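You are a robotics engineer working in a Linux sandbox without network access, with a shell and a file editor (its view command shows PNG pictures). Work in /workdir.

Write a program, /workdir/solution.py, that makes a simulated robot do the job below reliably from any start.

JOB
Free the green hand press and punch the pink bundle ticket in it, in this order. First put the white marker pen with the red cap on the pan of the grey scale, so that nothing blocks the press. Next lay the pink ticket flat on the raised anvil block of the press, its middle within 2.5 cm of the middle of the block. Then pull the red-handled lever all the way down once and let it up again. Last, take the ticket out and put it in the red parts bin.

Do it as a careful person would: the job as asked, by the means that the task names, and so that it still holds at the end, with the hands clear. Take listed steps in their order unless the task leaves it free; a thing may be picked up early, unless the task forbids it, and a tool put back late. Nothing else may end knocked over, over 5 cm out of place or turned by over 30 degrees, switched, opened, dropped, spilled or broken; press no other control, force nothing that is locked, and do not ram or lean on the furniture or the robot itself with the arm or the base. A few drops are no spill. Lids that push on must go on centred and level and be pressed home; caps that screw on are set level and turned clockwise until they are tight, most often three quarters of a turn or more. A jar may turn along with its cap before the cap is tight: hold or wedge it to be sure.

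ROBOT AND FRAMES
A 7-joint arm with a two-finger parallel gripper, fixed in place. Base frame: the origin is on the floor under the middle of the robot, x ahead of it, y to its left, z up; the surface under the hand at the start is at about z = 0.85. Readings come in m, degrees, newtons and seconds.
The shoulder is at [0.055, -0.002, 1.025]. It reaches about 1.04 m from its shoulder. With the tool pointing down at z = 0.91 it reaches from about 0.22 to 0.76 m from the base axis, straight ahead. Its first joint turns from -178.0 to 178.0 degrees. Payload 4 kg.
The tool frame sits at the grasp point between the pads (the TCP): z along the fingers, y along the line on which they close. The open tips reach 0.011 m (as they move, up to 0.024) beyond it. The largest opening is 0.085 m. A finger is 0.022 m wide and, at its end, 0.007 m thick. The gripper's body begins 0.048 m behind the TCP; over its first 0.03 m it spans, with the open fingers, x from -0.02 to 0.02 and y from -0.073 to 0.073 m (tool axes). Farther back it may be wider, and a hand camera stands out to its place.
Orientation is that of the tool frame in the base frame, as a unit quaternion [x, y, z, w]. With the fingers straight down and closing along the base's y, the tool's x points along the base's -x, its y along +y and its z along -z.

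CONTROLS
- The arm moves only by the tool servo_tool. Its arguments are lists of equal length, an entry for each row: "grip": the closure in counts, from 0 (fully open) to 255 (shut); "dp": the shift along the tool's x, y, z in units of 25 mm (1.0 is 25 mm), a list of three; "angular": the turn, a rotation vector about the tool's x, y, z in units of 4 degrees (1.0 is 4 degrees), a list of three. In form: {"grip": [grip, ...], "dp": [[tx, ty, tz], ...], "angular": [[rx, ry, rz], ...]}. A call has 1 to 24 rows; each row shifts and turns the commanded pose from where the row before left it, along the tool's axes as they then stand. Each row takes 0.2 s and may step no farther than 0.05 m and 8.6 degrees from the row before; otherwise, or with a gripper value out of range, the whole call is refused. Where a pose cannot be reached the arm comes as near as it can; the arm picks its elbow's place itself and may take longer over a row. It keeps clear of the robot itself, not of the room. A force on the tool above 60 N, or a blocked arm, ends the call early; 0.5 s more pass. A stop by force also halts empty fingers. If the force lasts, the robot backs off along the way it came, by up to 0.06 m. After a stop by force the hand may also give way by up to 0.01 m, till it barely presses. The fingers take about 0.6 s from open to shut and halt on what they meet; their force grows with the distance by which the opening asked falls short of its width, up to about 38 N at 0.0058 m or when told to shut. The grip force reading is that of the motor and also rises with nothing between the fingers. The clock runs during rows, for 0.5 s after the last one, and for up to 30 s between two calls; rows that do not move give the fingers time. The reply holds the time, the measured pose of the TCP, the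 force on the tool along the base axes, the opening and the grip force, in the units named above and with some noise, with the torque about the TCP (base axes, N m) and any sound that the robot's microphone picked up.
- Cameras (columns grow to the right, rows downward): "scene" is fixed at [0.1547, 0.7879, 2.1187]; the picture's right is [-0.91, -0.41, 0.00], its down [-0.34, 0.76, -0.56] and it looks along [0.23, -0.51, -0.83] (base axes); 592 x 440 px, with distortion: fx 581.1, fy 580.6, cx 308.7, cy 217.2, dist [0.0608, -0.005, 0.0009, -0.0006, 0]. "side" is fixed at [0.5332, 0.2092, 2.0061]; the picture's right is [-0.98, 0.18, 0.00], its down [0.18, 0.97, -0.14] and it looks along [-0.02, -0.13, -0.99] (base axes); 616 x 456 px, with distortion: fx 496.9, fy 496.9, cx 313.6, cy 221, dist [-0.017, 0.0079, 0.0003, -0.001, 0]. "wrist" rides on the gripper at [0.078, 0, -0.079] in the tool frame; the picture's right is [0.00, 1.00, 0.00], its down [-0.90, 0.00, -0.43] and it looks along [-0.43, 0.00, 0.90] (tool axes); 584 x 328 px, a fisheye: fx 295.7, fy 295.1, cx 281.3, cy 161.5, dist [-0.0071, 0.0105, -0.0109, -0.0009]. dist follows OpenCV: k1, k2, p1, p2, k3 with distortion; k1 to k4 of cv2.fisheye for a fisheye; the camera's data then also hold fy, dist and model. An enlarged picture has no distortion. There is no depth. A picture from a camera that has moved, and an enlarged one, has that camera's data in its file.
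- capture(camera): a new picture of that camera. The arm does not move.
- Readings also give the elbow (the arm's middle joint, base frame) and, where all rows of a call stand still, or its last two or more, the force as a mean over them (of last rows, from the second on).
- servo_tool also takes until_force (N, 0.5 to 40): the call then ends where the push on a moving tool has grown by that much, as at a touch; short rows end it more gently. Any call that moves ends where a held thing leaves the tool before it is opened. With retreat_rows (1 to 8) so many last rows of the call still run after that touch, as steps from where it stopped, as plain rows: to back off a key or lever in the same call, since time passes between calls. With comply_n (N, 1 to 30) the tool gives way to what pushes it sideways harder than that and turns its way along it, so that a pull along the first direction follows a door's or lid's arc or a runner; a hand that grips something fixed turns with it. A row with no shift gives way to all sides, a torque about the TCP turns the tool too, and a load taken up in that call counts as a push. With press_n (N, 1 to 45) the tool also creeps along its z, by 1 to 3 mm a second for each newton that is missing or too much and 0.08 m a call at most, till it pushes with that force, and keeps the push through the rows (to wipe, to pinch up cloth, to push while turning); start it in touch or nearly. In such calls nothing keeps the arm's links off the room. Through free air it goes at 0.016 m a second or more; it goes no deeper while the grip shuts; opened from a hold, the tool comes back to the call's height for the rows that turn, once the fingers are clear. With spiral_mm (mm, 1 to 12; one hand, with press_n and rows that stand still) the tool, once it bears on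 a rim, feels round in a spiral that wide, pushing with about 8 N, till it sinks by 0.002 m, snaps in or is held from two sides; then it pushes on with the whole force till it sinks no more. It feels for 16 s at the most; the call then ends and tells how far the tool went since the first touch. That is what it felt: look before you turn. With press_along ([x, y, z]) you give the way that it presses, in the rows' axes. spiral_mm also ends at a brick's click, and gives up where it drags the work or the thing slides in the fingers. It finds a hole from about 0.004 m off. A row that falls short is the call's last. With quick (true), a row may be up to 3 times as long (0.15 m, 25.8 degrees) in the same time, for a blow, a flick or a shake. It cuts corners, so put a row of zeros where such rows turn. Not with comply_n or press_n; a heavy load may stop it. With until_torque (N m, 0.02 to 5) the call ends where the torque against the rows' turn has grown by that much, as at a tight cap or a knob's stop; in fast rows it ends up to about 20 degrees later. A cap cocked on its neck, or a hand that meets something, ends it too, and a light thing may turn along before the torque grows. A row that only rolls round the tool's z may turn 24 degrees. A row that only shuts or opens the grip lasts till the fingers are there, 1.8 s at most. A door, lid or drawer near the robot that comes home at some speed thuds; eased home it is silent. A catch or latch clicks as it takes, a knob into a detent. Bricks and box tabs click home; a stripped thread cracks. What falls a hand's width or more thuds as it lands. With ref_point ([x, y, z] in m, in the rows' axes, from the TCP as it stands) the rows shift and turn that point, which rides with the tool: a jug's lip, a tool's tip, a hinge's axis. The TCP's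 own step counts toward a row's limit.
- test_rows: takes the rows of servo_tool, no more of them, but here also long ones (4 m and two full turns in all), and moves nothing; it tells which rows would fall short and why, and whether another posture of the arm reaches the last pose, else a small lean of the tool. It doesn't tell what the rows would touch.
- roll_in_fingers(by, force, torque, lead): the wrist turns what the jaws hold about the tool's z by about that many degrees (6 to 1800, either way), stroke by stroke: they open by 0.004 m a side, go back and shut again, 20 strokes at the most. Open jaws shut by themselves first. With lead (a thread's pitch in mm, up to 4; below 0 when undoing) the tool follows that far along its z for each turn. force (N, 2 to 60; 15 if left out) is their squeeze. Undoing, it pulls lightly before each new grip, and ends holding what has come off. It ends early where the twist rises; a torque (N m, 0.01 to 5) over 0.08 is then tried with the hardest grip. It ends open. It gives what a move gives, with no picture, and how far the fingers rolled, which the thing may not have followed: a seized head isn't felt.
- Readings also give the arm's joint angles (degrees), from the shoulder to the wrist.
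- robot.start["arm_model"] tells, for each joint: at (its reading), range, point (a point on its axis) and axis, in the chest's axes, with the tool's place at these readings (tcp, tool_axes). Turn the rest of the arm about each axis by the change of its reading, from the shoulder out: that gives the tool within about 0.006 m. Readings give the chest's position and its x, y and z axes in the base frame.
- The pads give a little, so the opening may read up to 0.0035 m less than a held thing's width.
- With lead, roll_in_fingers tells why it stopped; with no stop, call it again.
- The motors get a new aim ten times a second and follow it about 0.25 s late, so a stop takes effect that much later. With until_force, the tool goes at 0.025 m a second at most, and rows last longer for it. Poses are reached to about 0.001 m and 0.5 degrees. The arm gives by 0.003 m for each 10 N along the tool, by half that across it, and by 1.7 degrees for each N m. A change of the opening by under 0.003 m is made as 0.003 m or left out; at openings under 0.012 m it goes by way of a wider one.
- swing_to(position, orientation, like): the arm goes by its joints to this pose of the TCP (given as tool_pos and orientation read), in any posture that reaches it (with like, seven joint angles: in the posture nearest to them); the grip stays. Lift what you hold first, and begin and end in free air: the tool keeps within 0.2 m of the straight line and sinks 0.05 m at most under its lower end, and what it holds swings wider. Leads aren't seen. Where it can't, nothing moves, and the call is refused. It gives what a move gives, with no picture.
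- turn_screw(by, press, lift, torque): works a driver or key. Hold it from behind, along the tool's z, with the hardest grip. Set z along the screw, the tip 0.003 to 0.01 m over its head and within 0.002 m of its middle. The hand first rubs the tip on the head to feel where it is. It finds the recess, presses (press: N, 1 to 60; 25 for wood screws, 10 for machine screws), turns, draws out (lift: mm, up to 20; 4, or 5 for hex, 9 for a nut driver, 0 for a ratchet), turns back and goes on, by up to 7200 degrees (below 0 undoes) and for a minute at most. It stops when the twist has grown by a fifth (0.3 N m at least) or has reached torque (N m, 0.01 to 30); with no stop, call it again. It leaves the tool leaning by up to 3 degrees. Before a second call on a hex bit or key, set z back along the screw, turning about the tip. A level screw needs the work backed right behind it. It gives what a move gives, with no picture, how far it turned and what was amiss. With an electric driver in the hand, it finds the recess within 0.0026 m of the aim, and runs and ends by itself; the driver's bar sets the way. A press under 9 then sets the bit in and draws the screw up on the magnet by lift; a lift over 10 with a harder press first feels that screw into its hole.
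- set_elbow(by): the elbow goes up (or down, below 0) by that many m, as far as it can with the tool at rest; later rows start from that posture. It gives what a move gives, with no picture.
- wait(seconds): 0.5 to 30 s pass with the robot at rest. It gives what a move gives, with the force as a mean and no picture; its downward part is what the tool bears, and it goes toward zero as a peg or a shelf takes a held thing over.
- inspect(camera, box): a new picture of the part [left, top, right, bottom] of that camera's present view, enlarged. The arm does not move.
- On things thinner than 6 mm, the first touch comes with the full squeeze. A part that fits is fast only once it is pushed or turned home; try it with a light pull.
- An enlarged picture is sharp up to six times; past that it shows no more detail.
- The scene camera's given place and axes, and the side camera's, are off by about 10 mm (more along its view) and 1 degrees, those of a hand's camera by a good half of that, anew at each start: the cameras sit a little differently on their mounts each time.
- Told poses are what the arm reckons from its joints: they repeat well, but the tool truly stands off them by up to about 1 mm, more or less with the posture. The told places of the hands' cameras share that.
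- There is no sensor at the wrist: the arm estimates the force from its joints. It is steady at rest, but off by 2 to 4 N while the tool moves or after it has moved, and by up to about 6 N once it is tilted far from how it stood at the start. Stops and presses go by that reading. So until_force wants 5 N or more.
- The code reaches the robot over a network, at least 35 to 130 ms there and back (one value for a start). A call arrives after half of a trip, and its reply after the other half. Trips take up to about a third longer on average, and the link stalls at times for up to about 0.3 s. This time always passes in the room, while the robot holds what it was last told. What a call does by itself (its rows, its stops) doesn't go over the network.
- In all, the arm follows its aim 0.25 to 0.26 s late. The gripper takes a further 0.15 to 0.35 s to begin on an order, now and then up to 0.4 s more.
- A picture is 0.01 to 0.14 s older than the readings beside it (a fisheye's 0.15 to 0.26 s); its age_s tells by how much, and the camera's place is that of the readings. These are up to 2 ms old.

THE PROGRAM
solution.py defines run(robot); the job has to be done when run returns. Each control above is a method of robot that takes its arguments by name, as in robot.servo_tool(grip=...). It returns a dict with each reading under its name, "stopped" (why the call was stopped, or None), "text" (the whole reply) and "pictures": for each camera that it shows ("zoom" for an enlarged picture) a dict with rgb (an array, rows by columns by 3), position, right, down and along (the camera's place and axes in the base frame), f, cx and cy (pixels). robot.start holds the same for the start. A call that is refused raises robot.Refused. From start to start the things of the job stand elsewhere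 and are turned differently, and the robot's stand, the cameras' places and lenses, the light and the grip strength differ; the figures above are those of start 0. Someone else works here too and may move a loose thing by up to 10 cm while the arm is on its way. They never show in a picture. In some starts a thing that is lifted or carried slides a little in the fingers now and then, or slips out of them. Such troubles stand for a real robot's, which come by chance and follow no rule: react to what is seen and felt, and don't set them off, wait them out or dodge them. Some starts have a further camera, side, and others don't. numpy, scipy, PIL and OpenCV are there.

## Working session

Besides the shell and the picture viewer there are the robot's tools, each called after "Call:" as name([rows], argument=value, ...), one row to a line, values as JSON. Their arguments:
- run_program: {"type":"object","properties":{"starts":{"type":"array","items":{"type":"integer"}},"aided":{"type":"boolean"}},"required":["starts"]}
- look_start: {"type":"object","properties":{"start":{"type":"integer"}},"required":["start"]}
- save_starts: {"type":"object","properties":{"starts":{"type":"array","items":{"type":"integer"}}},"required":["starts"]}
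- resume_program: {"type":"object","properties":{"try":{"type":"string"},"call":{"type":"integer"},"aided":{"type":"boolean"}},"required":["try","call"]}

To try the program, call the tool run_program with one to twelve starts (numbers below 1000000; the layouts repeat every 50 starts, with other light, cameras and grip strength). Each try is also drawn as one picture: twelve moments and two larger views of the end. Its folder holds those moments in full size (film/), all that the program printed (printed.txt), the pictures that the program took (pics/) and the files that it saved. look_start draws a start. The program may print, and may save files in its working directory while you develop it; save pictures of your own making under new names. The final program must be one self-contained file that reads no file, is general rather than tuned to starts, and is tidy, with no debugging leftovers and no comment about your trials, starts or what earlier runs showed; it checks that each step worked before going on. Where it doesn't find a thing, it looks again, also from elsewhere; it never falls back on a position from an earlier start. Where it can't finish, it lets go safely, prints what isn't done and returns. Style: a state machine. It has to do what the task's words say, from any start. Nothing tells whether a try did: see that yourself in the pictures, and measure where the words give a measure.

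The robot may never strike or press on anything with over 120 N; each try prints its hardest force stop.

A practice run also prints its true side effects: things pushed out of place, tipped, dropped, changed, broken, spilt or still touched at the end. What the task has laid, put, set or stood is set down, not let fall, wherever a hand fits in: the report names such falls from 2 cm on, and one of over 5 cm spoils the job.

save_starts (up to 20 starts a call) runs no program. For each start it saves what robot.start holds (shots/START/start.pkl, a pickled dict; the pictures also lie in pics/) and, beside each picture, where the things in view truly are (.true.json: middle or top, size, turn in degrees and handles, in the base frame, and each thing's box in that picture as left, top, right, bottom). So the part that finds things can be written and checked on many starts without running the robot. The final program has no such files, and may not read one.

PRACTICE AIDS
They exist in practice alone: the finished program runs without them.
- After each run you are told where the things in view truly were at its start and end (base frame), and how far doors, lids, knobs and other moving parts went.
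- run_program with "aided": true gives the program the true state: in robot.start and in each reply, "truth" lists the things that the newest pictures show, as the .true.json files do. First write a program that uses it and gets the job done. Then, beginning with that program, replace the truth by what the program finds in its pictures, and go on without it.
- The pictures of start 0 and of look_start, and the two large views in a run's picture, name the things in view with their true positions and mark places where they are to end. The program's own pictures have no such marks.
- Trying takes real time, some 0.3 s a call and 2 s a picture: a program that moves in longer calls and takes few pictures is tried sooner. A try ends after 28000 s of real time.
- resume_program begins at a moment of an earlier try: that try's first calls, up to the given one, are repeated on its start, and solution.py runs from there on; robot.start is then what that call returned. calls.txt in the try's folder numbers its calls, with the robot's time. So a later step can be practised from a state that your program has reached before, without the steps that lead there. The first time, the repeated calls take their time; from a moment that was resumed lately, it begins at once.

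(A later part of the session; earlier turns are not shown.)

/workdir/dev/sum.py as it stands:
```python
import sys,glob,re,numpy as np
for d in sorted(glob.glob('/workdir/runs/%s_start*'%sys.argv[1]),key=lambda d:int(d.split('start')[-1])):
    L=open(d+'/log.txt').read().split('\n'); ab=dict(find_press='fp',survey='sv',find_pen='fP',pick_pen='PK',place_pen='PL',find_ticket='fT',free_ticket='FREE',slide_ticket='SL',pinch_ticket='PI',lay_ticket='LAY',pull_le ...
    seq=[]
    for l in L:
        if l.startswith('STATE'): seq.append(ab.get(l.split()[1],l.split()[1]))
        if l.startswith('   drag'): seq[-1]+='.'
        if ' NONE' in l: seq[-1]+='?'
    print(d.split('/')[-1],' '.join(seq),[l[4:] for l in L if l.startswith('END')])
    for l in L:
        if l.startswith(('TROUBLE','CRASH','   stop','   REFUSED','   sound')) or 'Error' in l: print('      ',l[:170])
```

Call:
run_program(starts=[50,51,52,53,54,55,56,57,58,59,60,61])

```text
start 50: the program ran to its end; ended at 303 s after 161 calls; force stops 0; side effects: none; picture: runs/025_start50/film.png
truly, at the start (base frame, m): marker pen middle [0.573, 0.329, 0.907], turned 1.0 degrees; bench scale pan top [0.444, -0.03, 0.868], turned -90.0 degrees; bundle ticket middle [0.318, 0.396, 0.851], turned 90.0 degrees; snap press anvil top [0.591, 0.33, 0.89], turned -90.0 degrees; snap press lever middle [0.582, 0.33, 1.046], turned to -55.0 degrees (shut -55.0, open 0.0); packed bin middle [0.663, -0.08, 0.912], turned 90.0 degrees; bench scale tare button middle [0.34, -0.085, 0.869], slid to -0.0 (shut 0.0, open 0.002); bench scale middle [0.426, -0.03, 0.859], turned -90.0 degrees; leather tab middle [0.426, 0.17, 0.852], turned -90.0 degrees; zero key middle [0.612, 0.106, 0.897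], slid to -0.0 (shut 0.0, open 0.005); poly bag middle [0.399, -0.29, 0.85], its own corners [[0.326, -0.24, 0.85], [0.326, -0.34, 0.851], [0.466, -0.34, 0.85], [0.466, -0.24, 0.85]], 100% lying open; count key middle [0.612, 0.149, 0.897], slid to -0.0 (shut 0.0, open 0.005); tally counter middle [0.606, 0.13, 0.871], turned -90.0 degrees; sealer arm middle [0.606, -0.336, 0.985], turned to -16.0 degrees (shut -16.0, open 0.0); top left drawer unit drawer middle [0.513, 0.099, 0.729], slid to 0.0 (shut 0.0, open 0.475)
truly, at the end (base frame, m): 
truly, parts that move: snap press lever turns from -55 (shut) to 0 (open) degrees: -55 at the start, -55 to 0 on the way, -55 at the end; bench scale tare button slides from 0 (shut) to 2 (open) mm: -0 at the start, -0 to -0 on the way, -0 at the end; zero key slides from 0 (shut) to 5 (open) mm: -0 at the start, -0 to -0 on the way, -0 at the end; count key slides from 0 (shut) to 5 (open) mm: -0 at the start, -0 to -0 on the way, -0 at the end; sealer arm turns from -16 (shut) to 0 (open) degrees: -16 at the start, -16 to -16 on the way, -16 at the end; top left drawer unit drawer slides from 0 (shut) to 475 (open) mm: 0 at the start, 0 to 0 on the way, 0 at the end; second left drawer unit drawer slides from 0 (shut) to 475 (open) mm: 0 at the start, 0 to 0 on the way, 0 at the end

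start 51: the program ran to its end; ended at 326 s after 170 calls; force stops 0; side effects: none; picture: runs/025_start51/film.png
truly, at the start (base frame, m): marker pen middle [0.523, 0.379, 0.907], turned 1.0 degrees; bench scale pan top [0.394, 0.02, 0.868], turned -90.0 degrees; bundle ticket middle [0.299, 0.308, 0.851], turned 90.0 degrees; snap press anvil top [0.541, 0.38, 0.89], turned -90.0 degrees; snap press lever middle [0.532, 0.38, 1.046], turned to -55.0 degrees (shut -55.0, open 0.0); packed bin middle [0.613, -0.03, 0.912], turned 90.0 degrees; bench scale middle [0.376, 0.02, 0.859], turned -90.0 degrees; bench scale tare button middle [0.29, -0.035, 0.869], slid to -0.0 (shut 0.0, open 0.002); zero key middle [0.562, 0.156, 0.897], slid to -0.0 (shut 0.0, open 0.005); sealer arm middle [0.556, -0.286, 0.985], turned to -16.0 degrees (shut -16.0, open 0.0); poly bag middle [0.349, -0.24, 0.85], its own corners [[0.276, -0.19, 0.85], [0.276, -0.29, 0.851], [0.416, -0.29, 0.85], [0.416, -0.19, 0.85]], 100% lying open; leather tab middle [0.376, 0.22, 0.852], turned -90.0 degrees; count key middle [0.562, 0.199, 0.897], slid to -0.0 (shut 0.0, open 0.005); tally counter middle [0.556, 0.18, 0.871], turned -90.0 degrees; bag sealer middle [0.556, -0.32, 0.9], turned -90.0 degrees
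truly, at the end (base frame, m): marker pen middle [0.393, 0.018, 0.876], turned -45.0 degrees; bench scale pan top [0.394, 0.02, 0.868], turned -90.0 degrees; bundle ticket middle [0.612, -0.054, 0.855], turned -176.0 degrees; snap press anvil top [0.541, 0.38, 0.89], turned -90.0 degrees; snap press lever middle [0.532, 0.38, 1.046], turned to -55.0 degrees (shut -55.0, open 0.0); packed bin middle [0.613, -0.03, 0.913], turned 90.0 degrees; bench scale middle [0.376, 0.02, 0.859], turned -90.0 degrees; bench scale tare button middle [0.29, -0.035, 0.869], slid to -0.0 (shut 0.0, open 0.002); zero key middle [0.562, 0.156, 0.897], slid to -0.0 (shut 0.0, open 0.005); leather tab middle [0.376, 0.22, 0.852], turned -90.0 degrees; count key middle [0.562, 0.199, 0.897], slid to -0.0 (shut 0.0, open 0.005); tally counter middle [0.556, 0.18, 0.871], turned -90.0 degrees; poly bag middle [0.349, -0.24, 0.85], its own corners [[0.276, -0.19, 0.85], [0.276, -0.29, 0.851], [0.416, -0.29, 0.85], [0.416, -0.19, 0.85]], 100% lying open; sealer arm middle [0.556, -0.286, 0.985], turned to -16.0 degrees (shut -16.0, open 0.0)
truly, parts that move: snap press lever turns from -55 (shut) to 0 (open) degrees: -55 at the start, -55 to 0 on the way, -55 at the end; bench scale tare button slides from 0 (shut) to 2 (open) mm: -0 at the start, -0 to -0 on the way, -0 at the end; zero key slides from 0 (shut) to 5 (open) mm: -0 at the start, -0 to -0 on the way, -0 at the end; sealer arm turns from -16 (shut) to 0 (open) degrees: -16 at the start, -16 to -16 on the way, -16 at the end; count key slides from 0 (shut) to 5 (open) mm: -0 at the start, -0 to -0 on the way, -0 at the end
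PINCH_TICKET: the fingers did not get the ticket

start 52: the program ran to its end; ended at 262 s after 139 calls; force stops 0; side effects: none; picture: runs/025_start52/film.png
truly, at the start (base frame, m): marker pen middle [0.638, -0.173, 0.907], turned -44.0 degrees; bench scale pan top [0.293, -0.335, 0.868], turned -135.0 degrees; bundle ticket middle [0.44, 0.021, 0.851], turned 45.0 degrees; snap press anvil top [0.651, -0.185, 0.89], turned -135.0 degrees; snap press lever middle [0.645, -0.178, 1.046], turned to -55.0 degrees (shut -55.0, open 0.0); packed bin middle [0.412, -0.525, 0.912], turned 45.0 degrees; leather tab middle [0.421, -0.181, 0.852], turned -135.0 degrees; bench scale middle [0.28, -0.322, 0.859], turned -135.0 degrees
truly, at the end (base frame, m): marker pen middle [0.292, -0.332, 0.877], turned -89.0 degrees; bench scale pan top [0.293, -0.335, 0.868], turned -135.0 degrees; bundle ticket middle [0.395, -0.544, 0.855], turned 139.0 degrees; snap press anvil top [0.651, -0.185, 0.89], turned -135.0 degrees; snap press lever middle [0.645, -0.178, 1.046], turned to -55.0 degrees (shut -55.0, open 0.0); packed bin middle [0.412, -0.525, 0.913], turned 45.0 degrees; bench scale middle [0.28, -0.322, 0.859], turned -135.0 degrees; bench scale tare button middle [0.18, -0.301, 0.869], slid to -0.0 (shut 0.0, open 0.002); zero key middle [0.508, -0.358, 0.897], slid to -0.0 (shut 0.0, open 0.005); count key middle [0.538, -0.327, 0.897], slid to -0.0 (shut 0.0, open 0.005); tally counter middle [0.52, -0.337, 0.871], turned -135.0 degrees; leather tab middle [0.421, -0.181, 0.852], turned -135.0 degrees; sealer arm middle [0.191, -0.666, 0.985], turned to -16.0 degrees (shut -16.0, open 0.0); poly bag middle [0.077, -0.487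, 0.85], its own corners [[0.061, -0.4, 0.85], [-0.01, -0.471, 0.851], [0.089, -0.57, 0.85], [0.16, -0.499, 0.85]], 100% lying open; parts scoop middle [0.634, -0.478, 0.871], turned -135.0 degrees; bag sealer middle [0.167, -0.69, 0.9], turned -135.0 degrees
truly, parts that move: snap press lever turns from -55 (shut) to 0 (open) degrees: -55 at the start, -55 to 0 on the way, -55 at the end; count key slides from 0 (shut) to 5 (open) mm: -0 at the start, -0 to -0 on the way, -0 at the end; zero key slides from 0 (shut) to 5 (open) mm: -0 at the start, -0 to -0 on the way, -0 at the end; bench scale tare button slides from 0 (shut) to 2 (open) mm: -0 at the start, -0 to -0 on the way, -0 at the end; sealer arm turns from -16 (shut) to 0 (open) degrees: -16 at the start, -16 to -16 on the way, -16 at the end; top left drawer unit drawer slides from 0 (shut) to 475 (open) mm: 0 at the start, 0 to 0 on the way, 0 at the end; second left drawer unit drawer slides from 0 (shut) to 475 (open) mm: 0 at the start, 0 to 0 on the way, 0 at the end

start 53: the program ran to its end; ended at 295 s after 148 calls; force stops 0; side effects: none; picture: runs/025_start53/film.png
truly, at the start (base frame, m): marker pen middle [0.523, 0.379, 0.907], turned 1.0 degrees; bench scale pan top [0.394, 0.02, 0.868], turned -90.0 degrees; bundle ticket middle [0.305, 0.281, 0.851], turned 90.0 degrees; snap press anvil top [0.541, 0.38, 0.89], turned -90.0 degrees; snap press lever middle [0.532, 0.38, 1.046], turned to -55.0 degrees (shut -55.0, open 0.0); packed bin middle [0.74, -0.207, 0.912], turned 176.0 degrees; bench scale middle [0.376, 0.02, 0.859], turned -90.0 degrees; bench scale tare button middle [0.29, -0.035, 0.869], slid to -0.0 (shut 0.0, open 0.002); sealer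 arm middle [0.556, -0.286, 0.985], turned to -16.0 degrees (shut -16.0, open 0.0); poly bag middle [0.349, -0.24, 0.85], its own corners [[0.276, -0.19, 0.85], [0.276, -0.29, 0.851], [0.416, -0.29, 0.85], [0.416, -0.19, 0.85]], 100% lying open; zero key middle [0.562, 0.156, 0.897], slid to -0.0 (shut 0.0, open 0.005); leather tab middle [0.376, 0.22, 0.852], turned -90.0 degrees; count key middle [0.562, 0.199, 0.897], slid to -0.0 (shut 0.0, open 0.005); tally counter middle [0.556, 0.18, 0.871], turned -90.0 degrees; bag sealer middle [0.556, -0.32, 0.9], turned -90.0 degrees; poly bag middle [0.349, -0.365, 0.85], its own corners [[0.276, -0.315, 0.85], [0.276, -0.415, 0.851], [0.416, -0.415, 0.85], [0.416, -0.315, 0.85]], 100% lying open
truly, at the end (base frame, m): marker pen middle [0.396, 0.022, 0.877], turned -135.0 degrees; bench scale pan top [0.394, 0.02, 0.868], turned -90.0 degrees; bundle ticket middle [0.767, -0.203, 0.855], turned -93.0 degrees; snap press anvil top [0.541, 0.38, 0.89], turned -90.0 degrees; snap press lever middle [0.532, 0.38, 1.046], turned to -55.0 degrees (shut -55.0, open 0.0); packed bin middle [0.741, -0.207, 0.913], turned 176.0 degrees; bench scale middle [0.376, 0.02, 0.859], turned -90.0 degrees; bench scale tare button middle [0.29, -0.035, 0.869], slid to -0.0 (shut 0.0, open 0.002); zero key middle [0.562, 0.156, 0.897], slid to -0.0 (shut 0.0, open 0.005); sealer arm middle [0.556, -0.286, 0.985], turned to -16.0 degrees (shut -16.0, open 0.0); poly bag middle [0.349, -0.24, 0.85], its own corners [[0.276, -0.19, 0.85], [0.276, -0.29, 0.851], [0.416, -0.29, 0.85], [0.416, -0.19, 0.85]], 100% lying open; count key middle [0.562, 0.199, 0.897], slid to -0.0 (shut 0.0, open 0.005); tally counter middle [0.556, 0.18, 0.871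], turned -90.0 degrees; leather tab middle [0.376, 0.22, 0.852], turned -90.0 degrees; bag sealer middle [0.556, -0.32, 0.9], turned -90.0 degrees; poly bag middle [0.349, -0.365, 0.85], its own corners [[0.276, -0.315, 0.85], [0.276, -0.415, 0.851], [0.416, -0.415, 0.85], [0.416, -0.315, 0.85]], 100% lying open
truly, parts that move: snap press lever turns from -55 (shut) to 0 (open) degrees: -55 at the start, -55 to 0 on the way, -55 at the end; bench scale tare button slides from 0 (shut) to 2 (open) mm: -0 at the start, -0 to -0 on the way, -0 at the end; sealer arm turns from -16 (shut) to 0 (open) degrees: -16 at the start, -16 to -16 on the way, -16 at the end; zero key slides from 0 (shut) to 5 (open) mm: -0 at the start, -0 to -0 on the way, -0 at the end; count key slides from 0 (shut) to 5 (open) mm: -0 at the start, -0 to -0 on the way, -0 at the end
BIN_TICKET: something is in the way into the bin

start 54: the program ran to its end; ended at 343 s after 196 calls; force stops 0; side effects: none; picture: runs/025_start54/film.png
truly, at the start (base frame, m): marker pen middle [0.523, 0.429, 0.907], turned 1.0 degrees; bench scale pan top [0.394, 0.07, 0.868], turned -90.0 degrees; bundle ticket middle [0.461, 0.288, 0.851], turned 90.0 degrees; snap press anvil top [0.541, 0.43, 0.89], turned -90.0 degrees; snap press lever middle [0.532, 0.43, 1.046], turned to -55.0 degrees (shut -55.0, open 0.0); packed bin middle [0.613, 0.02, 0.912], turned 90.0 degrees; bench scale tare button middle [0.29, 0.015, 0.869], slid to -0.0 (shut 0.0, open 0.002); bench scale middle [0.376, 0.07, 0.859], turned -90.0 degrees; sealer arm middle [0.556, -0.236, 0.985], turned to -16.0 degrees (shut -16.0, open 0.0); poly bag middle [0.349, -0.19, 0.85], its own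 corners [[0.276, -0.14, 0.85], [0.276, -0.24, 0.851], [0.416, -0.24, 0.85], [0.416, -0.14, 0.85]], 100% lying open; zero key middle [0.562, 0.206, 0.897], slid to -0.0 (shut 0.0, open 0.005); leather tab middle [0.376, 0.27, 0.852], turned -90.0 degrees; count key middle [0.562, 0.249, 0.897], slid to -0.0 (shut 0.0, open 0.005); tally counter middle [0.556, 0.23, 0.871], turned -90.0 degrees; bag sealer middle [0.556, -0.27, 0.9], turned -90.0 degrees; poly bag middle [0.349, -0.315, 0.85], its own corners [[0.276, -0.265, 0.85], [0.276, -0.365, 0.851], [0.416, -0.365, 0.85], [0.416, -0.265, 0.85]], 100% lying open
truly, at the end (base frame, m): marker pen middle [0.392, 0.073, 0.877], turned -45.0 degrees; bench scale pan top [0.394, 0.07, 0.868], turned -90.0 degrees; bundle ticket middle [0.615, 0.048, 0.855], turned 179.0 degrees; snap press anvil top [0.541, 0.43, 0.89], turned -90.0 degrees; snap press lever middle [0.532, 0.43, 1.046], turned to -55.0 degrees (shut -55.0, open 0.0); packed bin middle [0.613, 0.02, 0.913], turned 90.0 degrees; bench scale middle [0.376, 0.07, 0.859], turned -90.0 degrees; bench scale tare button middle [0.29, 0.015, 0.869], slid to -0.0 (shut 0.0, open 0.002); zero key middle [0.562, 0.206, 0.897], slid to -0.0 (shut 0.0, open 0.005); leather tab middle [0.376, 0.27, 0.852], turned -90.0 degrees; count key middle [0.562, 0.249, 0.897], slid to -0.0 (shut 0.0, open 0.005); tally counter middle [0.556, 0.23, 0.871], turned -90.0 degrees; poly bag middle [0.349, -0.19, 0.85], its own corners [[0.276, -0.14, 0.85], [0.276, -0.24, 0.851], [0.416, -0.24, 0.85], [0.416, -0.14, 0.85]], 100% lying open; sealer arm middle [0.556, -0.236, 0.985], turned to -16.0 degrees (shut -16.0, open 0.0)
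truly, parts that move: snap press lever turns from -55 (shut) to 0 (open) degrees: -55 at the start, -55 to -0 on the way, -55 at the end; bench scale tare button slides from 0 (shut) to 2 (open) mm: -0 at the start, -0 to -0 on the way, -0 at the end; sealer arm turns from -16 (shut) to 0 (open) degrees: -16 at the start, -16 to -16 on the way, -16 at the end; zero key slides from 0 (shut) to 5 (open) mm: -0 at the start, -0 to -0 on the way, -0 at the end; count key slides from 0 (shut) to 5 (open) mm: -0 at the start, -0 to -0 on the way, -0 at the end

start 55: the program ran to its end; ended at 246 s after 133 calls; force stops 0; side effects: none; picture: runs/025_start55/film.png
truly, at the start (base frame, m): marker pen middle [0.523, 0.329, 0.907], turned 1.0 degrees; bench scale pan top [0.394, -0.03, 0.868], turned -90.0 degrees; bundle ticket middle [0.394, 0.349, 0.851], turned 90.0 degrees; snap press anvil top [0.541, 0.33, 0.89], turned -90.0 degrees; snap press lever middle [0.532, 0.33, 1.046], turned to -55.0 degrees (shut -55.0, open 0.0); packed bin middle [0.65, -0.107, 0.912], turned 89.0 degrees; bench scale middle [0.376, -0.03, 0.859], turned -90.0 degrees; bench scale tare button middle [0.29, -0.085, 0.869], slid to -0.0 (shut 0.0, open 0.002); zero key middle [0.562, 0.106, 0.897], slid to -0.0 (shut 0.0, open 0.005); leather tab middle [0.376, 0.17, 0.852], turned -90.0 degrees; count key middle [0.562, 0.149, 0.897], slid to -0.0 (shut 0.0, open 0.005); tally counter middle [0.556, 0.13, 0.871], turned -90.0 degrees; poly bag middle [0.349, -0.29, 0.85], its own corners [[0.276, -0.24, 0.85], [0.276, -0.34, 0.851], [0.416, -0.34, 0.85], [0.416, -0.24, 0.85]], 100% lying open; sealer arm middle [0.556, -0.336, 0.985], turned to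 -16.0 degrees (shut -16.0, open 0.0)
truly, at the end (base frame, m): marker pen middle [0.397, -0.024, 0.877], turned -135.0 degrees; bench scale pan top [0.394, -0.03, 0.868], turned -90.0 degrees; bundle ticket middle [0.644, -0.1, 0.855], turned -163.0 degrees; snap press anvil top [0.541, 0.33, 0.89], turned -90.0 degrees; snap press lever middle [0.532, 0.33, 1.046], turned to -55.0 degrees (shut -55.0, open 0.0); packed bin middle [0.65, -0.107, 0.913], turned 89.0 degrees; bench scale middle [0.376, -0.03, 0.859], turned -90.0 degrees; bench scale tare button middle [0.29, -0.085, 0.869], slid to -0.0 (shut 0.0, open 0.002); zero key middle [0.562, 0.106, 0.897], slid to -0.0 (shut 0.0, open 0.005); leather tab middle [0.376, 0.17, 0.852], turned -90.0 degrees; count key middle [0.562, 0.149, 0.897], slid to -0.0 (shut 0.0, open 0.005); tally counter middle [0.556, 0.13, 0.871], turned -90.0 degrees; poly bag middle [0.349, -0.29, 0.85], its own corners [[0.276, -0.24, 0.85], [0.276, -0.34, 0.851], [0.416, -0.34, 0.85], [0.416, -0.24, 0.85]], 100% lying open; sealer arm middle [0.556, -0.336, 0.985], turned to -16.0 degrees (shut -16.0, open 0.0)
truly, parts that move: snap press lever turns from -55 (shut) to 0 (open) degrees: -55 at the start, -55 to 0 on the way, -55 at the end; bench scale tare button slides from 0 (shut) to 2 (open) mm: -0 at the start, -0 to -0 on the way, -0 at the end; zero key slides from 0 (shut) to 5 (open) mm: -0 at the start, -0 to -0 on the way, -0 at the end; count key slides from 0 (shut) to 5 (open) mm: -0 at the start, -0 to -0 on the way, -0 at the end; sealer arm turns from -16 (shut) to 0 (open) degrees: -16 at the start, -16 to -16 on the way, -16 at the end; second left drawer unit drawer slides from 0 (shut) to 475 (open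) mm: 0 at the start, 0 to 0 on the way, 0 at the end
BIN_TICKET: what the hand held slipped out of the fingers

start 56: the program ran to its end; ended at 438 s after 264 calls; force stops 0; side effects: ticket is still touched; picture: runs/025_start56/film.png
truly, at the start (base frame, m): marker pen middle [0.523, 0.329, 0.907], turned 1.0 degrees; bench scale pan top [0.394, -0.03, 0.868], turned -90.0 degrees; bundle ticket middle [0.251, 0.171, 0.851], turned 90.0 degrees; snap press anvil top [0.541, 0.33, 0.89], turned -90.0 degrees; snap press lever middle [0.532, 0.33, 1.046], turned to -55.0 degrees (shut -55.0, open 0.0); packed bin middle [0.722, -0.183, 0.912], turned 161.0 degrees; bench scale middle [0.376, -0.03, 0.859], turned -90.0 degrees; bench scale tare button middle [0.29, -0.085, 0.869], slid to -0.0 (shut 0.0, open 0.002); zero key middle [0.562, 0.106, 0.897], slid to -0.0 (shut 0.0, open 0.005); leather tab middle [0.376, 0.17, 0.852], turned -90.0 degrees; count key middle [0.562, 0.149, 0.897], slid to -0.0 (shut 0.0, open 0.005); poly bag middle [0.349, -0.29, 0.85], its own corners [[0.276, -0.24, 0.85], [0.276, -0.34, 0.851], [0.416, -0.34, 0.85], [0.416, -0.24, 0.85]], 100% lying open; sealer arm middle [0.556, -0.336, 0.985], turned to -16.0 degrees (shut -16.0, open 0.0); tally counter middle [0.556, 0.13, 0.871], turned -90.0 degrees; bag sealer middle [0.556, -0.37, 0.9], turned -90.0 degrees
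truly, at the end (base frame, m): marker pen middle [0.396, -0.029, 0.877], turned -135.0 degrees; bench scale pan top [0.394, -0.03, 0.868], turned -90.0 degrees; bundle ticket middle [0.676, 0.497, 1.737], turned 91.0 degrees; snap press anvil top [0.541, 0.33, 0.89], turned -90.0 degrees; snap press lever middle [0.532, 0.33, 1.046], turned to -55.0 degrees (shut -55.0, open 0.0); packed bin middle [0.722, -0.183, 0.912], turned 161.0 degrees
truly, parts that move: snap press lever turns from -55 (shut) to 0 (open) degrees: -55 at the start, -55 to 0 on the way, -55 at the end; bench scale tare button slides from 0 (shut) to 2 (open) mm: -0 at the start, -0 to -0 on the way, -0 at the end; zero key slides from 0 (shut) to 5 (open) mm: -0 at the start, -0 to -0 on the way, -0 at the end; count key slides from 0 (shut) to 5 (open) mm: -0 at the start, -0 to -0 on the way, -0 at the end; sealer arm turns from -16 (shut) to 0 (open) degrees: -16 at the start, -16 to -16 on the way, -16 at the end; top left drawer unit drawer slides from 0 (shut) to 475 (open) mm: 0 at the start, 0 to 0 on the way, 0 at the end; second left drawer unit drawer slides from 0 (shut) to 475 (open) mm: 0 at the start, 0 to 0 on the way, 0 at the end
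PINCH_TICKET: the fingers did not get the ticket
BIN_TICKET: what the hand held slipped out of the fingers
BIN_TICKET: the arm would not swing there
BIN_TICKET: the arm would not swing there
BIN_TICKET: the arm would not swing there
BIN_TICKET: the arm would not swing there
GIVE_UP: the arm would not swing there
Not done: the ticket is not in the bin

start 57: the program ran to its end; ended at 259 s after 147 calls; force stops 0; side effects: none; picture: runs/025_start57/film.png
truly, at the start (base frame, m): marker pen middle [0.429, -0.473, 0.907], turned -89.0 degrees; bench scale pan top [0.07, -0.344, 0.868], turned 180.0 degrees; bundle ticket middle [0.306, -0.209, 0.851], turned 0.0 degrees; snap press anvil top [0.43, -0.491, 0.89], turned 180.0 degrees; snap press lever middle [0.43, -0.482, 1.046], turned to -55.0 degrees (shut -55.0, open 0.0); packed bin middle [0.02, -0.563, 0.912], turned 0.0 degrees; leather tab middle [0.27, -0.326, 0.852], turned -180.0 degrees
truly, at the end (base frame, m): marker pen middle [0.07, -0.341, 0.877], turned -134.0 degrees; bench scale pan top [0.07, -0.344, 0.868], turned -180.0 degrees; bundle ticket middle [-0.001, -0.545, 0.855], turned 95.0 degrees; snap press anvil top [0.43, -0.491, 0.89], turned 180.0 degrees; snap press lever middle [0.43, -0.482, 1.046], turned to -55.0 degrees (shut -55.0, open 0.0); packed bin middle [0.02, -0.563, 0.913], turned 0.0 degrees; bench scale middle [0.07, -0.326, 0.859], turned -180.0 degrees; bench scale tare button middle [0.015, -0.24, 0.869], slid to -0.0 (shut 0.0, open 0.002); zero key middle [0.206, -0.512, 0.897], slid to -0.0 (shut 0.0, open 0.005); count key middle [0.249, -0.512, 0.897], slid to -0.0 (shut 0.0, open 0.005); tally counter middle [0.23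, -0.506, 0.871], turned 180.0 degrees; leather tab middle [0.27, -0.326, 0.852], turned -180.0 degrees; sealer arm middle [-0.236, -0.506, 0.985], turned to -16.0 degrees (shut -16.0, open 0.0); poly bag middle [-0.19, -0.299, 0.85], its own corners [[-0.14, -0.226, 0.85], [-0.24, -0.226, 0.851], [-0.24, -0.366, 0.85], [-0.14, -0.366, 0.85]], 100% lying open; parts scoop middle [0.21, -0.686, 0.871], turned 180.0 degrees; bag sealer middle [-0.27, -0.506, 0.9], turned 180.0 degrees
truly, parts that move: snap press lever turns from -55 (shut) to 0 (open) degrees: -55 at the start, -55 to 0 on the way, -55 at the end; count key slides from 0 (shut) to 5 (open) mm: -0 at the start, -0 to -0 on the way, -0 at the end; zero key slides from 0 (shut) to 5 (open) mm: -0 at the start, -0 to -0 on the way, -0 at the end; top left drawer unit drawer slides from 0 (shut) to 475 (open) mm: 0 at the start, 0 to 0 on the way, 0 at the end; bench scale tare button slides from 0 (shut) to 2 (open) mm: -0 at the start, -0 to -0 on the way, -0 at the end; second left drawer unit drawer slides from 0 (shut) to 475 (open) mm: 0 at the start, 0 to 0 on the way, 0 at the end; sealer arm turns from -16 (shut) to 0 (open) degrees: -16 at the start, -16 to -16 on the way, -16 at the end

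start 58: the program ran to its end; ended at 250 s after 134 calls; force stops 0; side effects: none; picture: runs/025_start58/film.png
truly, at the start (base frame, m): marker pen middle [0.429, -0.473, 0.907], turned -89.0 degrees; bench scale pan top [0.07, -0.344, 0.868], turned 180.0 degrees; bundle ticket middle [0.361, -0.205, 0.851], turned 0.0 degrees; snap press anvil top [0.43, -0.491, 0.89], turned 180.0 degrees; snap press lever middle [0.43, -0.482, 1.046], turned to -55.0 degrees (shut -55.0, open 0.0); packed bin middle [0.02, -0.563, 0.912], turned 0.0 degrees; leather tab middle [0.27, -0.326, 0.852], turned -180.0 degrees
truly, at the end (base frame, m): marker pen middle [0.071, -0.343, 0.877], turned -136.0 degrees; bench scale pan top [0.07, -0.344, 0.868], turned 180.0 degrees; bundle ticket middle [-0.005, -0.562, 0.855], turned 93.0 degrees; snap press anvil top [0.43, -0.491, 0.89], turned 180.0 degrees; snap press lever middle [0.43, -0.482, 1.046], turned to -55.0 degrees (shut -55.0, open 0.0); packed bin middle [0.02, -0.563, 0.913], turned 0.0 degrees; bench scale middle [0.07, -0.326, 0.859], turned 180.0 degrees; bench scale tare button middle [0.015, -0.24, 0.869], slid to -0.0 (shut 0.0, open 0.002); zero key middle [0.206, -0.512, 0.897], slid to -0.0 (shut 0.0, open 0.005); count key middle [0.249, -0.512, 0.897], slid to -0.0 (shut 0.0, open 0.005); tally counter middle [0.23, -0.506, 0.871], turned 180.0 degrees; leather tab middle [0.27, -0.326, 0.852], turned -180.0 degrees; sealer arm middle [-0.236, -0.506, 0.985], turned to -16.0 degrees (shut -16.0, open 0.0); poly bag middle [-0.19, -0.299, 0.85], its own corners [[-0.14, -0.226, 0.85], [-0.24, -0.226, 0.851], [-0.24, -0.366, 0.85], [-0.14, -0.366, 0.85]], 100% lying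 open; parts scoop middle [0.21, -0.686, 0.871], turned 180.0 degrees; bag sealer middle [-0.27, -0.506, 0.9], turned 180.0 degrees
truly, parts that move: snap press lever turns from -55 (shut) to 0 (open) degrees: -55 at the start, -55 to 0 on the way, -55 at the end; count key slides from 0 (shut) to 5 (open) mm: -0 at the start, -0 to -0 on the way, -0 at the end; zero key slides from 0 (shut) to 5 (open) mm: -0 at the start, -0 to -0 on the way, -0 at the end; bench scale tare button slides from 0 (shut) to 2 (open) mm: -0 at the start, -0 to -0 on the way, -0 at the end; sealer arm turns from -16 (shut) to 0 (open) degrees: -16 at the start, -16 to -16 on the way, -16 at the end; second left drawer unit drawer slides from 0 (shut) to 475 (open) mm: 0 at the start, 0 to 0 on the way, 0 at the end; top left drawer unit drawer slides from 0 (shut) to 475 (open) mm: 0 at the start, 0 to 0 on the way, 0 at the end

start 59: the program ran to its end; ended at 269 s after 133 calls; force stops 0; side effects: none; picture: runs/025_start59/film.png
truly, at the start (base frame, m): marker pen middle [0.573, 0.429, 0.907], turned 1.0 degrees; bench scale pan top [0.444, 0.07, 0.868], turned -90.0 degrees; bundle ticket middle [0.332, 0.325, 0.851], turned 90.0 degrees; snap press anvil top [0.591, 0.43, 0.89], turned -90.0 degrees; snap press lever middle [0.582, 0.43, 1.046], turned to -55.0 degrees (shut -55.0, open 0.0); packed bin middle [0.663, 0.02, 0.912], turned 90.0 degrees; bench scale middle [0.426, 0.07, 0.859], turned -90.0 degrees; sealer arm middle [0.606, -0.236, 0.985], turned to -16.0 degrees (shut -16.0, open 0.0); bench scale tare button middle [0.34, 0.015, 0.869], slid to -0.0 (shut 0.0, open 0.002); zero key middle [0.612, 0.206, 0.897], slid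 to -0.0 (shut 0.0, open 0.005); poly bag middle [0.399, -0.19, 0.85], its own corners [[0.326, -0.14, 0.85], [0.326, -0.24, 0.851], [0.466, -0.24, 0.85], [0.466, -0.14, 0.85]], 100% lying open; count key middle [0.612, 0.249, 0.897], slid to -0.0 (shut 0.0, open 0.005); tally counter middle [0.606, 0.23, 0.871], turned -90.0 degrees; bag sealer middle [0.606, -0.27, 0.9], turned -90.0 degrees; leather tab middle [0.426, 0.27, 0.852], turned -90.0 degrees; poly bag middle [0.399, -0.315, 0.85], its own corners [[0.326, -0.265, 0.85], [0.326, -0.365, 0.851], [0.466, -0.365, 0.85], [0.466, -0.265, 0.85]], 100% lying open
truly, at the end (base frame, m): marker pen middle [0.44, 0.071, 0.877], turned -45.0 degrees; bench scale pan top [0.444, 0.07, 0.868], turned -90.0 degrees; bundle ticket middle [0.664, 0.049, 0.855], turned 180.0 degrees; snap press anvil top [0.591, 0.43, 0.89], turned -90.0 degrees; snap press lever middle [0.582, 0.43, 1.046], turned to -55.0 degrees (shut -55.0, open 0.0); packed bin middle [0.663, 0.02, 0.913], turned 90.0 degrees; bench scale middle [0.426, 0.07, 0.859], turned -90.0 degrees; bench scale tare button middle [0.34, 0.015, 0.869], slid to -0.0 (shut 0.0, open 0.002); leather tab middle [0.426, 0.27, 0.852], turned -90.0 degrees; zero key middle [0.612, 0.206, 0.897], slid to -0.0 (shut 0.0, open 0.005); count key middle [0.612, 0.249, 0.897], slid to -0.0 (shut 0.0, open 0.005); tally counter middle [0.606, 0.23, 0.871], turned -90.0 degrees; poly bag middle [0.399, -0.19, 0.85], its own corners [[0.326, -0.14, 0.85], [0.326, -0.24, 0.851], [0.466, -0.24, 0.85], [0.466, -0.14, 0.85]], 100% lying open; sealer arm middle [0.606, -0.236, 0.985], turned to -16.0 degrees (shut -16.0, open 0.0)
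truly, parts that move: snap press lever turns from -55 (shut) to 0 (open) degrees: -55 at the start, -55 to 0 on the way, -55 at the end; sealer arm turns from -16 (shut) to 0 (open) degrees: -16 at the start, -16 to -16 on the way, -16 at the end; bench scale tare button slides from 0 (shut) to 2 (open) mm: -0 at the start, -0 to -0 on the way, -0 at the end; zero key slides from 0 (shut) to 5 (open) mm: -0 at the start, -0 to -0 on the way, -0 at the end; count key slides from 0 (shut) to 5 (open) mm: -0 at the start, -0 to -0 on the way, -0 at the end; second left drawer unit drawer slides from 0 (shut) to 475 (open) mm: 0 at the start, 0 to 0 on the way, 0 at the end

start 60: the program ran to its end; ended at 251 s after 130 calls; force stops 0; side effects: none; picture: runs/025_start60/film.png
truly, at the start (base frame, m): marker pen middle [0.523, 0.379, 0.907], turned 1.0 degrees; bench scale pan top [0.394, 0.02, 0.868], turned -90.0 degrees; bundle ticket middle [0.323, 0.388, 0.851], turned 90.0 degrees; snap press anvil top [0.541, 0.38, 0.89], turned -90.0 degrees; snap press lever middle [0.532, 0.38, 1.046], turned to -55.0 degrees (shut -55.0, open 0.0); packed bin middle [0.613, -0.03, 0.912], turned 90.0 degrees; bench scale middle [0.376, 0.02, 0.859], turned -90.0 degrees; bench scale tare button middle [0.29, -0.035, 0.869], slid to -0.0 (shut 0.0, open 0.002); zero key middle [0.562, 0.156, 0.897], slid to -0.0 (shut 0.0, open 0.005); leather tab middle [0.376, 0.22, 0.852], turned -90.0 degrees; sealer arm middle [0.556, -0.286, 0.985], turned to -16.0 degrees (shut -16.0, open 0.0); count key middle [0.562, 0.199, 0.897], slid to -0.0 (shut 0.0, open 0.005); poly bag middle [0.349, -0.24, 0.85], its own corners [[0.276, -0.19, 0.85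], [0.276, -0.29, 0.851], [0.416, -0.29, 0.85], [0.416, -0.19, 0.85]], 100% lying open; tally counter middle [0.556, 0.18, 0.871], turned -90.0 degrees; bag sealer middle [0.556, -0.32, 0.9], turned -90.0 degrees
truly, at the end (base frame, m): marker pen middle [0.391, 0.021, 0.877], turned -44.0 degrees; bench scale pan top [0.394, 0.02, 0.868], turned -90.0 degrees; bundle ticket middle [0.61, -0.056, 0.855], turned -175.0 degrees; snap press anvil top [0.541, 0.38, 0.89], turned -90.0 degrees; snap press lever middle [0.532, 0.38, 1.046], turned to -55.0 degrees (shut -55.0, open 0.0); packed bin middle [0.613, -0.03, 0.913], turned 90.0 degrees; bench scale middle [0.376, 0.02, 0.859], turned -90.0 degrees; bench scale tare button middle [0.29, -0.035, 0.869], slid to -0.0 (shut 0.0, open 0.002); zero key middle [0.562, 0.156, 0.897], slid to -0.0 (shut 0.0, open 0.005); leather tab middle [0.376, 0.22, 0.852], turned -90.0 degrees; count key middle [0.562, 0.199, 0.897], slid to -0.0 (shut 0.0, open 0.005); tally counter middle [0.556, 0.18, 0.871], turned -90.0 degrees; poly bag middle [0.349, -0.24, 0.85], its own corners [[0.276, -0.19, 0.85], [0.276, -0.29, 0.851], [0.416, -0.29, 0.85], [0.416, -0.19, 0.85]], 100% lying open; sealer arm middle [0.556, -0.286, 0.985], turned to -16.0 degrees (shut -16.0, open 0.0)
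truly, parts that move: snap press lever turns from -55 (shut) to 0 (open) degrees: -55 at the start, -55 to 0 on the way, -55 at the end; bench scale tare button slides from 0 (shut) to 2 (open) mm: -0 at the start, -0 to -0 on the way, -0 at the end; zero key slides from 0 (shut) to 5 (open) mm: -0 at the start, -0 to -0 on the way, -0 at the end; sealer arm turns from -16 (shut) to 0 (open) degrees: -16 at the start, -16 to -16 on the way, -16 at the end; count key slides from 0 (shut) to 5 (open) mm: -0 at the start, -0 to -0 on the way, -0 at the end; second left drawer unit drawer slides from 0 (shut) to 475 (open) mm: 0 at the start, 0 to 0 on the way, 0 at the end

start 61: the program ran to its end; ended at 369 s after 223 calls; force stops 0; side effects: none; picture: runs/025_start61/film.png
truly, at the start (base frame, m): marker pen middle [0.523, 0.329, 0.907], turned 1.0 degrees; bench scale pan top [0.394, -0.03, 0.868], turned -90.0 degrees; bundle ticket middle [0.453, 0.164, 0.851], turned 90.0 degrees; snap press anvil top [0.541, 0.33, 0.89], turned -90.0 degrees; snap press lever middle [0.532, 0.33, 1.046], turned to -55.0 degrees (shut -55.0, open 0.0); packed bin middle [0.708, -0.258, 0.912], turned -5.0 degrees; sealer arm middle [0.556, -0.336, 0.985], turned to -16.0 degrees (shut -16.0, open 0.0); bench scale middle [0.376, -0.03, 0.859], turned -90.0 degrees; zero key middle [0.562, 0.106, 0.897], slid to -0.0 (shut 0.0, open 0.005); bench scale tare button middle [0.29, -0.085, 0.869], slid to -0.0 (shut 0.0, open 0.002); count key middle [0.562, 0.149, 0.897], slid to -0.0 (shut 0.0, open 0.005); tally counter middle [0.556, 0.13, 0.871], turned -90.0 degrees; poly bag middle [0.349, -0.29, 0.85], its own corners [[0.276, -0.24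, 0.85], [0.276, -0.34, 0.851], [0.416, -0.34, 0.85], [0.416, -0.24, 0.85]], 100% lying open; bag sealer middle [0.556, -0.37, 0.9], turned -90.0 degrees; leather tab middle [0.376, 0.17, 0.852], turned -90.0 degrees; parts scoop middle [0.736, 0.11, 0.871], turned -90.0 degrees
truly, at the end (base frame, m): marker pen middle [0.395, -0.028, 0.877], turned -136.0 degrees; bench scale pan top [0.394, -0.03, 0.868], turned -90.0 degrees; bundle ticket middle [0.735, -0.253, 0.855], turned -92.0 degrees; snap press anvil top [0.541, 0.33, 0.89], turned -90.0 degrees; snap press lever middle [0.532, 0.33, 1.046], turned to -55.0 degrees (shut -55.0, open 0.0); packed bin middle [0.708, -0.258, 0.913], turned -5.0 degrees; bench scale middle [0.376, -0.03, 0.859], turned -90.0 degrees; bench scale tare button middle [0.29, -0.085, 0.869], slid to -0.0 (shut 0.0, open 0.002); zero key middle [0.562, 0.106, 0.897], slid to -0.0 (shut 0.0, open 0.005); leather tab middle [0.376, 0.17, 0.852], turned -90.0 degrees; poly bag middle [0.349, -0.29, 0.85], its own corners [[0.276, -0.24, 0.85], [0.276, -0.34, 0.851], [0.416, -0.34, 0.85], [0.416, -0.24, 0.85]], 100% lying open; count key middle [0.562, 0.149, 0.897], slid to -0.0 (shut 0.0, open 0.005); tally counter middle [0.556, 0.13, 0.871], turned -90.0 degrees; sealer arm middle [0.556, -0.336, 0.985], turned to -16.0 degrees (shut -16.0, open 0.0); bag sealer middle [0.556, -0.37, 0.9], turned -90.0 degrees; poly bag middle [0.349, -0.415, 0.85], its own corners [[0.276, -0.365, 0.85], [0.276, -0.465, 0.851], [0.416, -0.465, 0.85], [0.416, -0.365, 0.85]], 100% lying open
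truly, parts that move: snap press lever turns from -55 (shut) to 0 (open) degrees: -55 at the start, -55 to 0 on the way, -55 at the end; sealer arm turns from -16 (shut) to 0 (open) degrees: -16 at the start, -16 to -16 on the way, -16 at the end; zero key slides from 0 (shut) to 5 (open) mm: -0 at the start, -0 to -0 on the way, -0 at the end; bench scale tare button slides from 0 (shut) to 2 (open) mm: -0 at the start, -0 to -0 on the way, -0 at the end; count key slides from 0 (shut) to 5 (open) mm: -0 at the start, -0 to -0 on the way, -0 at the end
PINCH_TICKET: the fingers did not get the ticket
```

```bash
cd /workdir; python3 dev/sum.py 025 | cut -c1-200 | head -60; echo; awk '/STATE bin_ticket/{f=1} f' runs/025_start56/log.txt | cut -c1-230 | grep -v "^   drag\|touch\|fit ticket\|  pic" | head -60
```

```text
025_start50 fp? sv? PK PL fT SL. fT SL.. PI LAY fT LV fT PI BIN fT fP ['t 303.3 calls 161 cpu 16 True True True']
          sound 119 heard: thud
025_start51 fp sv PK PL fT SL.. PI REC fT SL. PI LAY fT LV fT PI BIN fT fP ['t 326.3 calls 170 cpu 17 True True True']
       TROUBLE pinch_ticket the fingers did not get the ticket
025_start52 fp sv PK PL fT SL.. PI LAY fT LV fT PI BIN fT fP ['t 261.7 calls 139 cpu 16 True True True']
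          sound 97 heard: thud
025_start53 fp sv PK PL fT SL.. PI LAY fT LV fT PI BIN REC BIN fT fP ['t 294.9 calls 148 cpu 14 True True True']
          sound 102 heard: thud
       TROUBLE bin_ticket something is in the way into the bin
025_start54 fp sv PK PL fT SL......... PI LAY fT LV fT PI BIN fT fP ['t 343.1 calls 196 cpu 16 True True True']
          stop 64 stopped in row 2: the held thing left the tool; the commanded pose is now the measured one
          stop 72 stopped in row 2: the held thing left the tool; the commanded pose is now the measured one
          stop 80 stopped in row 2: the held thing left the tool; the commanded pose is now the measured one
          sound 157 heard: thud
025_start55 fp sv PK PL fT SL. PI LAY fT LV fT PI BIN REC fT fP ['t 246.2 calls 133 cpu 14 True True True']
          sound 91 heard: thud
          stop 125 stopped in row 4: the held thing left the tool; the commanded pose is now the measured one
          sound 125 heard: thud
       TROUBLE bin_ticket what the hand held slipped out of the fingers
025_start56 fp? sv PK PL fT SL... PI REC fT SL. PI LAY fT LV fT PI BIN REC fT FREE fT FREE fT SL. PI BIN REC BIN REC BIN REC BIN REC GIVEUP ['t 438.0 calls 264 cpu 26 True True False']
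       TROUBLE pinch_ticket the fingers did not get the ticket
          sound 138 heard: thud
          stop 161 the held thing left the tool; the commanded pose is now the measured one
       TROUBLE bin_ticket what the hand held slipped out of the fingers
          REFUSED 224 swing_to it found no way there; nothing moved
          REFUSED 226 swing_to it found no way there; nothing moved
          REFUSED 228 swing_to it found no way there; nothing moved
          REFUSED 230 swing_to it found no way there; nothing moved
       TROUBLE bin_ticket the arm would not swing there
          REFUSED 232 swing_to it found no way there; nothing moved
          REFUSED 234 swing_to it found no way there; nothing moved
          REFUSED 237 swing_to it found no way there; nothing moved
          REFUSED 239 swing_to it found no way there; nothing moved
       TROUBLE bin_ticket the arm would not swing there
          REFUSED 241 swing_to it found no way there; nothing moved
          REFUSED 243 swing_to it found no way there; nothing moved
          REFUSED 245 swing_to it found no way there; nothing moved
          REFUSED 247 swing_to it found no way there; nothing moved
       TROUBLE bin_ticket the arm would not swing there
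          REFUSED 249 swing_to it found no way there; nothing moved
          REFUSED 251 swing_to it found no way there; nothing moved
          REFUSED 253 swing_to it found no way there; nothing moved
          REFUSED 255 swing_to it found no way there; nothing moved
       TROUBLE bin_ticket the arm would not swing there
          REFUSED 257 swing_to it found no way there; nothing moved
          REFUSED 259 swing_to it found no way there; nothing moved
          REFUSED 261 swing_to it found no way there; nothing moved
          REFUSED 263 swing_to it found no way there; nothing moved
       TROUBLE give_up the arm would not swing there
025_start57 fp sv PK PL fT SL.... PI LAY fT LV fT PI BIN fT fP ['t 258.9 calls 147 cpu 14 True True True']
          stop 59 stopped in row 2: the held thing left the tool; the commanded pose is now the measured one
          sound 109 heard: thud
025_start58 fp sv PK PL fT SL.. PI LAY fT LV fT PI BIN fT fP ['t 250.2 calls 134 cpu 13 True True True']
          sound 96 heard: thud
025_start59 fp sv PK PL fT SL.. PI LAY fT LV fT PI BIN fT fP ['t 268.5 calls 133 cpu 14 True True True']
          sound 95 heard: thud
025_start60 fp sv PK PL fT SL. PI LAY fT LV fT PI BIN fT fP ['t 250.4 calls 130 cpu 12 True True True']
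          sound 89 heard: thud
025_start61 fp sv PK PL fT SL........ PI REC fT SL. PI LAY fT LV fT PI BIN fT fP ['t 369.0 calls 223 cpu 16 True True True']
          REFUSED 7 swing_to it found no way there; nothing moved

STATE bin_ticket call 160 t 283.0
   stop 161 the held thing left the tool; the commanded pose is now the measured one
TROUBLE bin_ticket what the hand held slipped out of the fingers
STATE recover call 161 t 285.4
STATE find_ticket call 162 t 287.0
   begin 166 5 of 104 q [ 28  -6   0 113  -9  49  21] cpu 0.4
   find ticket shown 1.0 matched 0.99 at [-133  -46    6] yaw 164 tilt 10 cpu 0.1
   begin 168 21 of 80 q [ 70   3  11 104  22  57 -21] cpu 0.2
   find ticket shown 1.0 matched 0.99 at [-133  -46   10] yaw 163 tilt 9 cpu 0.1
STATE free_ticket call 169 t 299.5
   plan cpu 0.4
   begin 172 183 of 624 q [ 21  29   2  86 -22  70  19] cpu 0.7
   go [-77 -63  55] [-77 -63  13] lean 20
   go [-77 -64  14] [-164  -37   14] lean 20
STATE find_ticket call 178 t 321.4
   begin 181 5 of 104 q [ 30  -3  -5 107  -6  50  13] cpu 0.4
   find ticket shown 1.0 matched 1.0 at [-140  -43    5] yaw 166 tilt 8 cpu 0.1
   begin 183 21 of 96 q [ 66   3   4 104  22  58 -22] cpu 0.2
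   find ticket shown 1.0 matched 0.995 at [-140  -43    4] yaw 166 tilt 8 cpu 0.1
STATE free_ticket call 184 t 329.7
   plan cpu 0.4
   begin 186 468 of 624 q [ 30  18   1 103   0  59 -29] cpu 0.6
   go [-133 -132   39] [-132 -132   -3] lean 0
   go [-133 -132    0] [-115  -96    0] lean 0
STATE find_ticket call 191 t 345.8
   begin 194 4 of 104 q [ 55   5  -4 101  25  63 -69] cpu 0.4
   find ticket shown 1.0 matched 1.0 at [-146  -27   -2] yaw -3 tilt 2 cpu 0.1
STATE slide_ticket call 195 t 351.6
   plan cpu 0.4
   begin 200 0 of 2 q [ 42  23  -2 101   4  51 131] cpu 0.3
STATE pinch_ticket call 209 t 378.3
   begin 215 1 of 6 q [  83   57  -32   92  -93 -105  -59] cpu 0.3
   closed 219 0.002
STATE bin_ticket call 221 t 402.9
   REFUSED 224 swing_to it found no way there; nothing moved
   REFUSED 226 swing_to it found no way there; nothing moved
   REFUSED 228 swing_to it found no way there; nothing moved
   REFUSED 230 swing_to it found no way there; nothing moved
TROUBLE bin_ticket the arm would not swing there
STATE recover call 231 t 414.5
STATE bin_ticket call 231 t 414.5
   REFUSED 232 swing_to it found no way there; nothing moved
   REFUSED 234 swing_to it found no way there; nothing moved
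   REFUSED 237 swing_to it found no way there; nothing moved
   REFUSED 239 swing_to it found no way there; nothing moved
TROUBLE bin_ticket the arm would not swing there
STATE recover call 240 t 425.1
STATE bin_ticket call 240 t 425.1
   REFUSED 241 swing_to it found no way there; nothing moved
   REFUSED 243 swing_to it found no way there; nothing moved
   REFUSED 245 swing_to it found no way there; nothing moved
   REFUSED 247 swing_to it found no way there; nothing moved
TROUBLE bin_ticket the arm would not swing there
STATE recover call 248 t 430.1
STATE bin_ticket call 248 t 430.1
   REFUSED 249 swing_to it found no way there; nothing moved
   REFUSED 251 swing_to it found no way there; nothing moved
   REFUSED 253 swing_to it found no way there; nothing moved
   REFUSED 255 swing_to it found no way there; nothing moved
TROUBLE bin_ticket the arm would not swing there
```

```bash
cd /workdir; grep -h "REFUSED" runs/*/log.txt | awk '{$2="";print}' | sort | uniq -c; grep -c REFUSED runs/*/log.txt | grep -v ":0"; tail -1 runs/025_start56/shots.txt | cut -c1-1200; grep "find bin\|fit bin\|bench left" runs/025_start56/log.txt; sed -n 219,232p runs/025_start56/calls.txt
```

```text
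     34 REFUSED  swing_to it found no way there; nothing moved
runs/014_start11/log.txt:1
runs/014_start5/log.txt:1
runs/015_start18/log.txt:1
runs/015_start19/log.txt:4
runs/016_start18/log.txt:1
runs/020_start16/log.txt:1
runs/020_start22/log.txt:1
runs/020_start23/log.txt:1
runs/021_start32/log.txt:1
runs/023_start5/log.txt:1
runs/025_start56/log.txt:20
runs/025_start61/log.txt:1
{"idx": 249, "cam": "wrist", "state": "pinch_ticket", "tool": [[-0.005087, -0.260665, 0.965416, 0.2553], [-0.999987, 0.001648, -0.004824, 0.5019], [-0.000334, -0.965428, -0.26067, 0.9475], [0.0, 0.0, 0.0, 1.0]], "w": 0.0496, "load": null, "corr": [[0.999989, 0.004582, -0.000221, -0.001459], [-0.004582, 0.999988, 0.001711, -0.002581], [0.000229, -0.00171, 0.999999, -0.005467], [0.0, 0.0, 0.0, 1.0]], "press": [[1.0, -0.000917, 0.0, 0.54039], [0.000917, 1.0, 0.0, 0.331011], [0.0, 0.0, 1.0, 0.85], [0.0, 0.0, 0.0, 1.0]], "true": {"press": null, "scale": null, "bin": null, "ticket": null, "pen": null}, "tilt": {"marker pen": null, "bundle ticket": null}}
   find bin NONE cpu 0.4
   bench left 0.121 front -0.335
   find bin shown 0.771 matched 0.673 at [ 161 -541    0] yaw -109 tilt 0 cpu 0.2
   find bin shown 0.86 matched 0.827 at [ 182 -516    0] yaw 71 tilt 0 cpu 0.1
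219 400.4 s servo_tool
220 401.4 s servo_tool
221 402.9 s servo_tool
222 406.6 s swing_to
223 409.5 s swing_to
224 410.6 s servo_tool
225 411.9 s servo_tool
226 413.2 s servo_tool
227 414.5 s servo_tool
228 416.4 s servo_tool
229 417.9 s servo_tool
230 421.2 s swing_to
231 423.4 s servo_tool
232 425.1 s servo_tool
```

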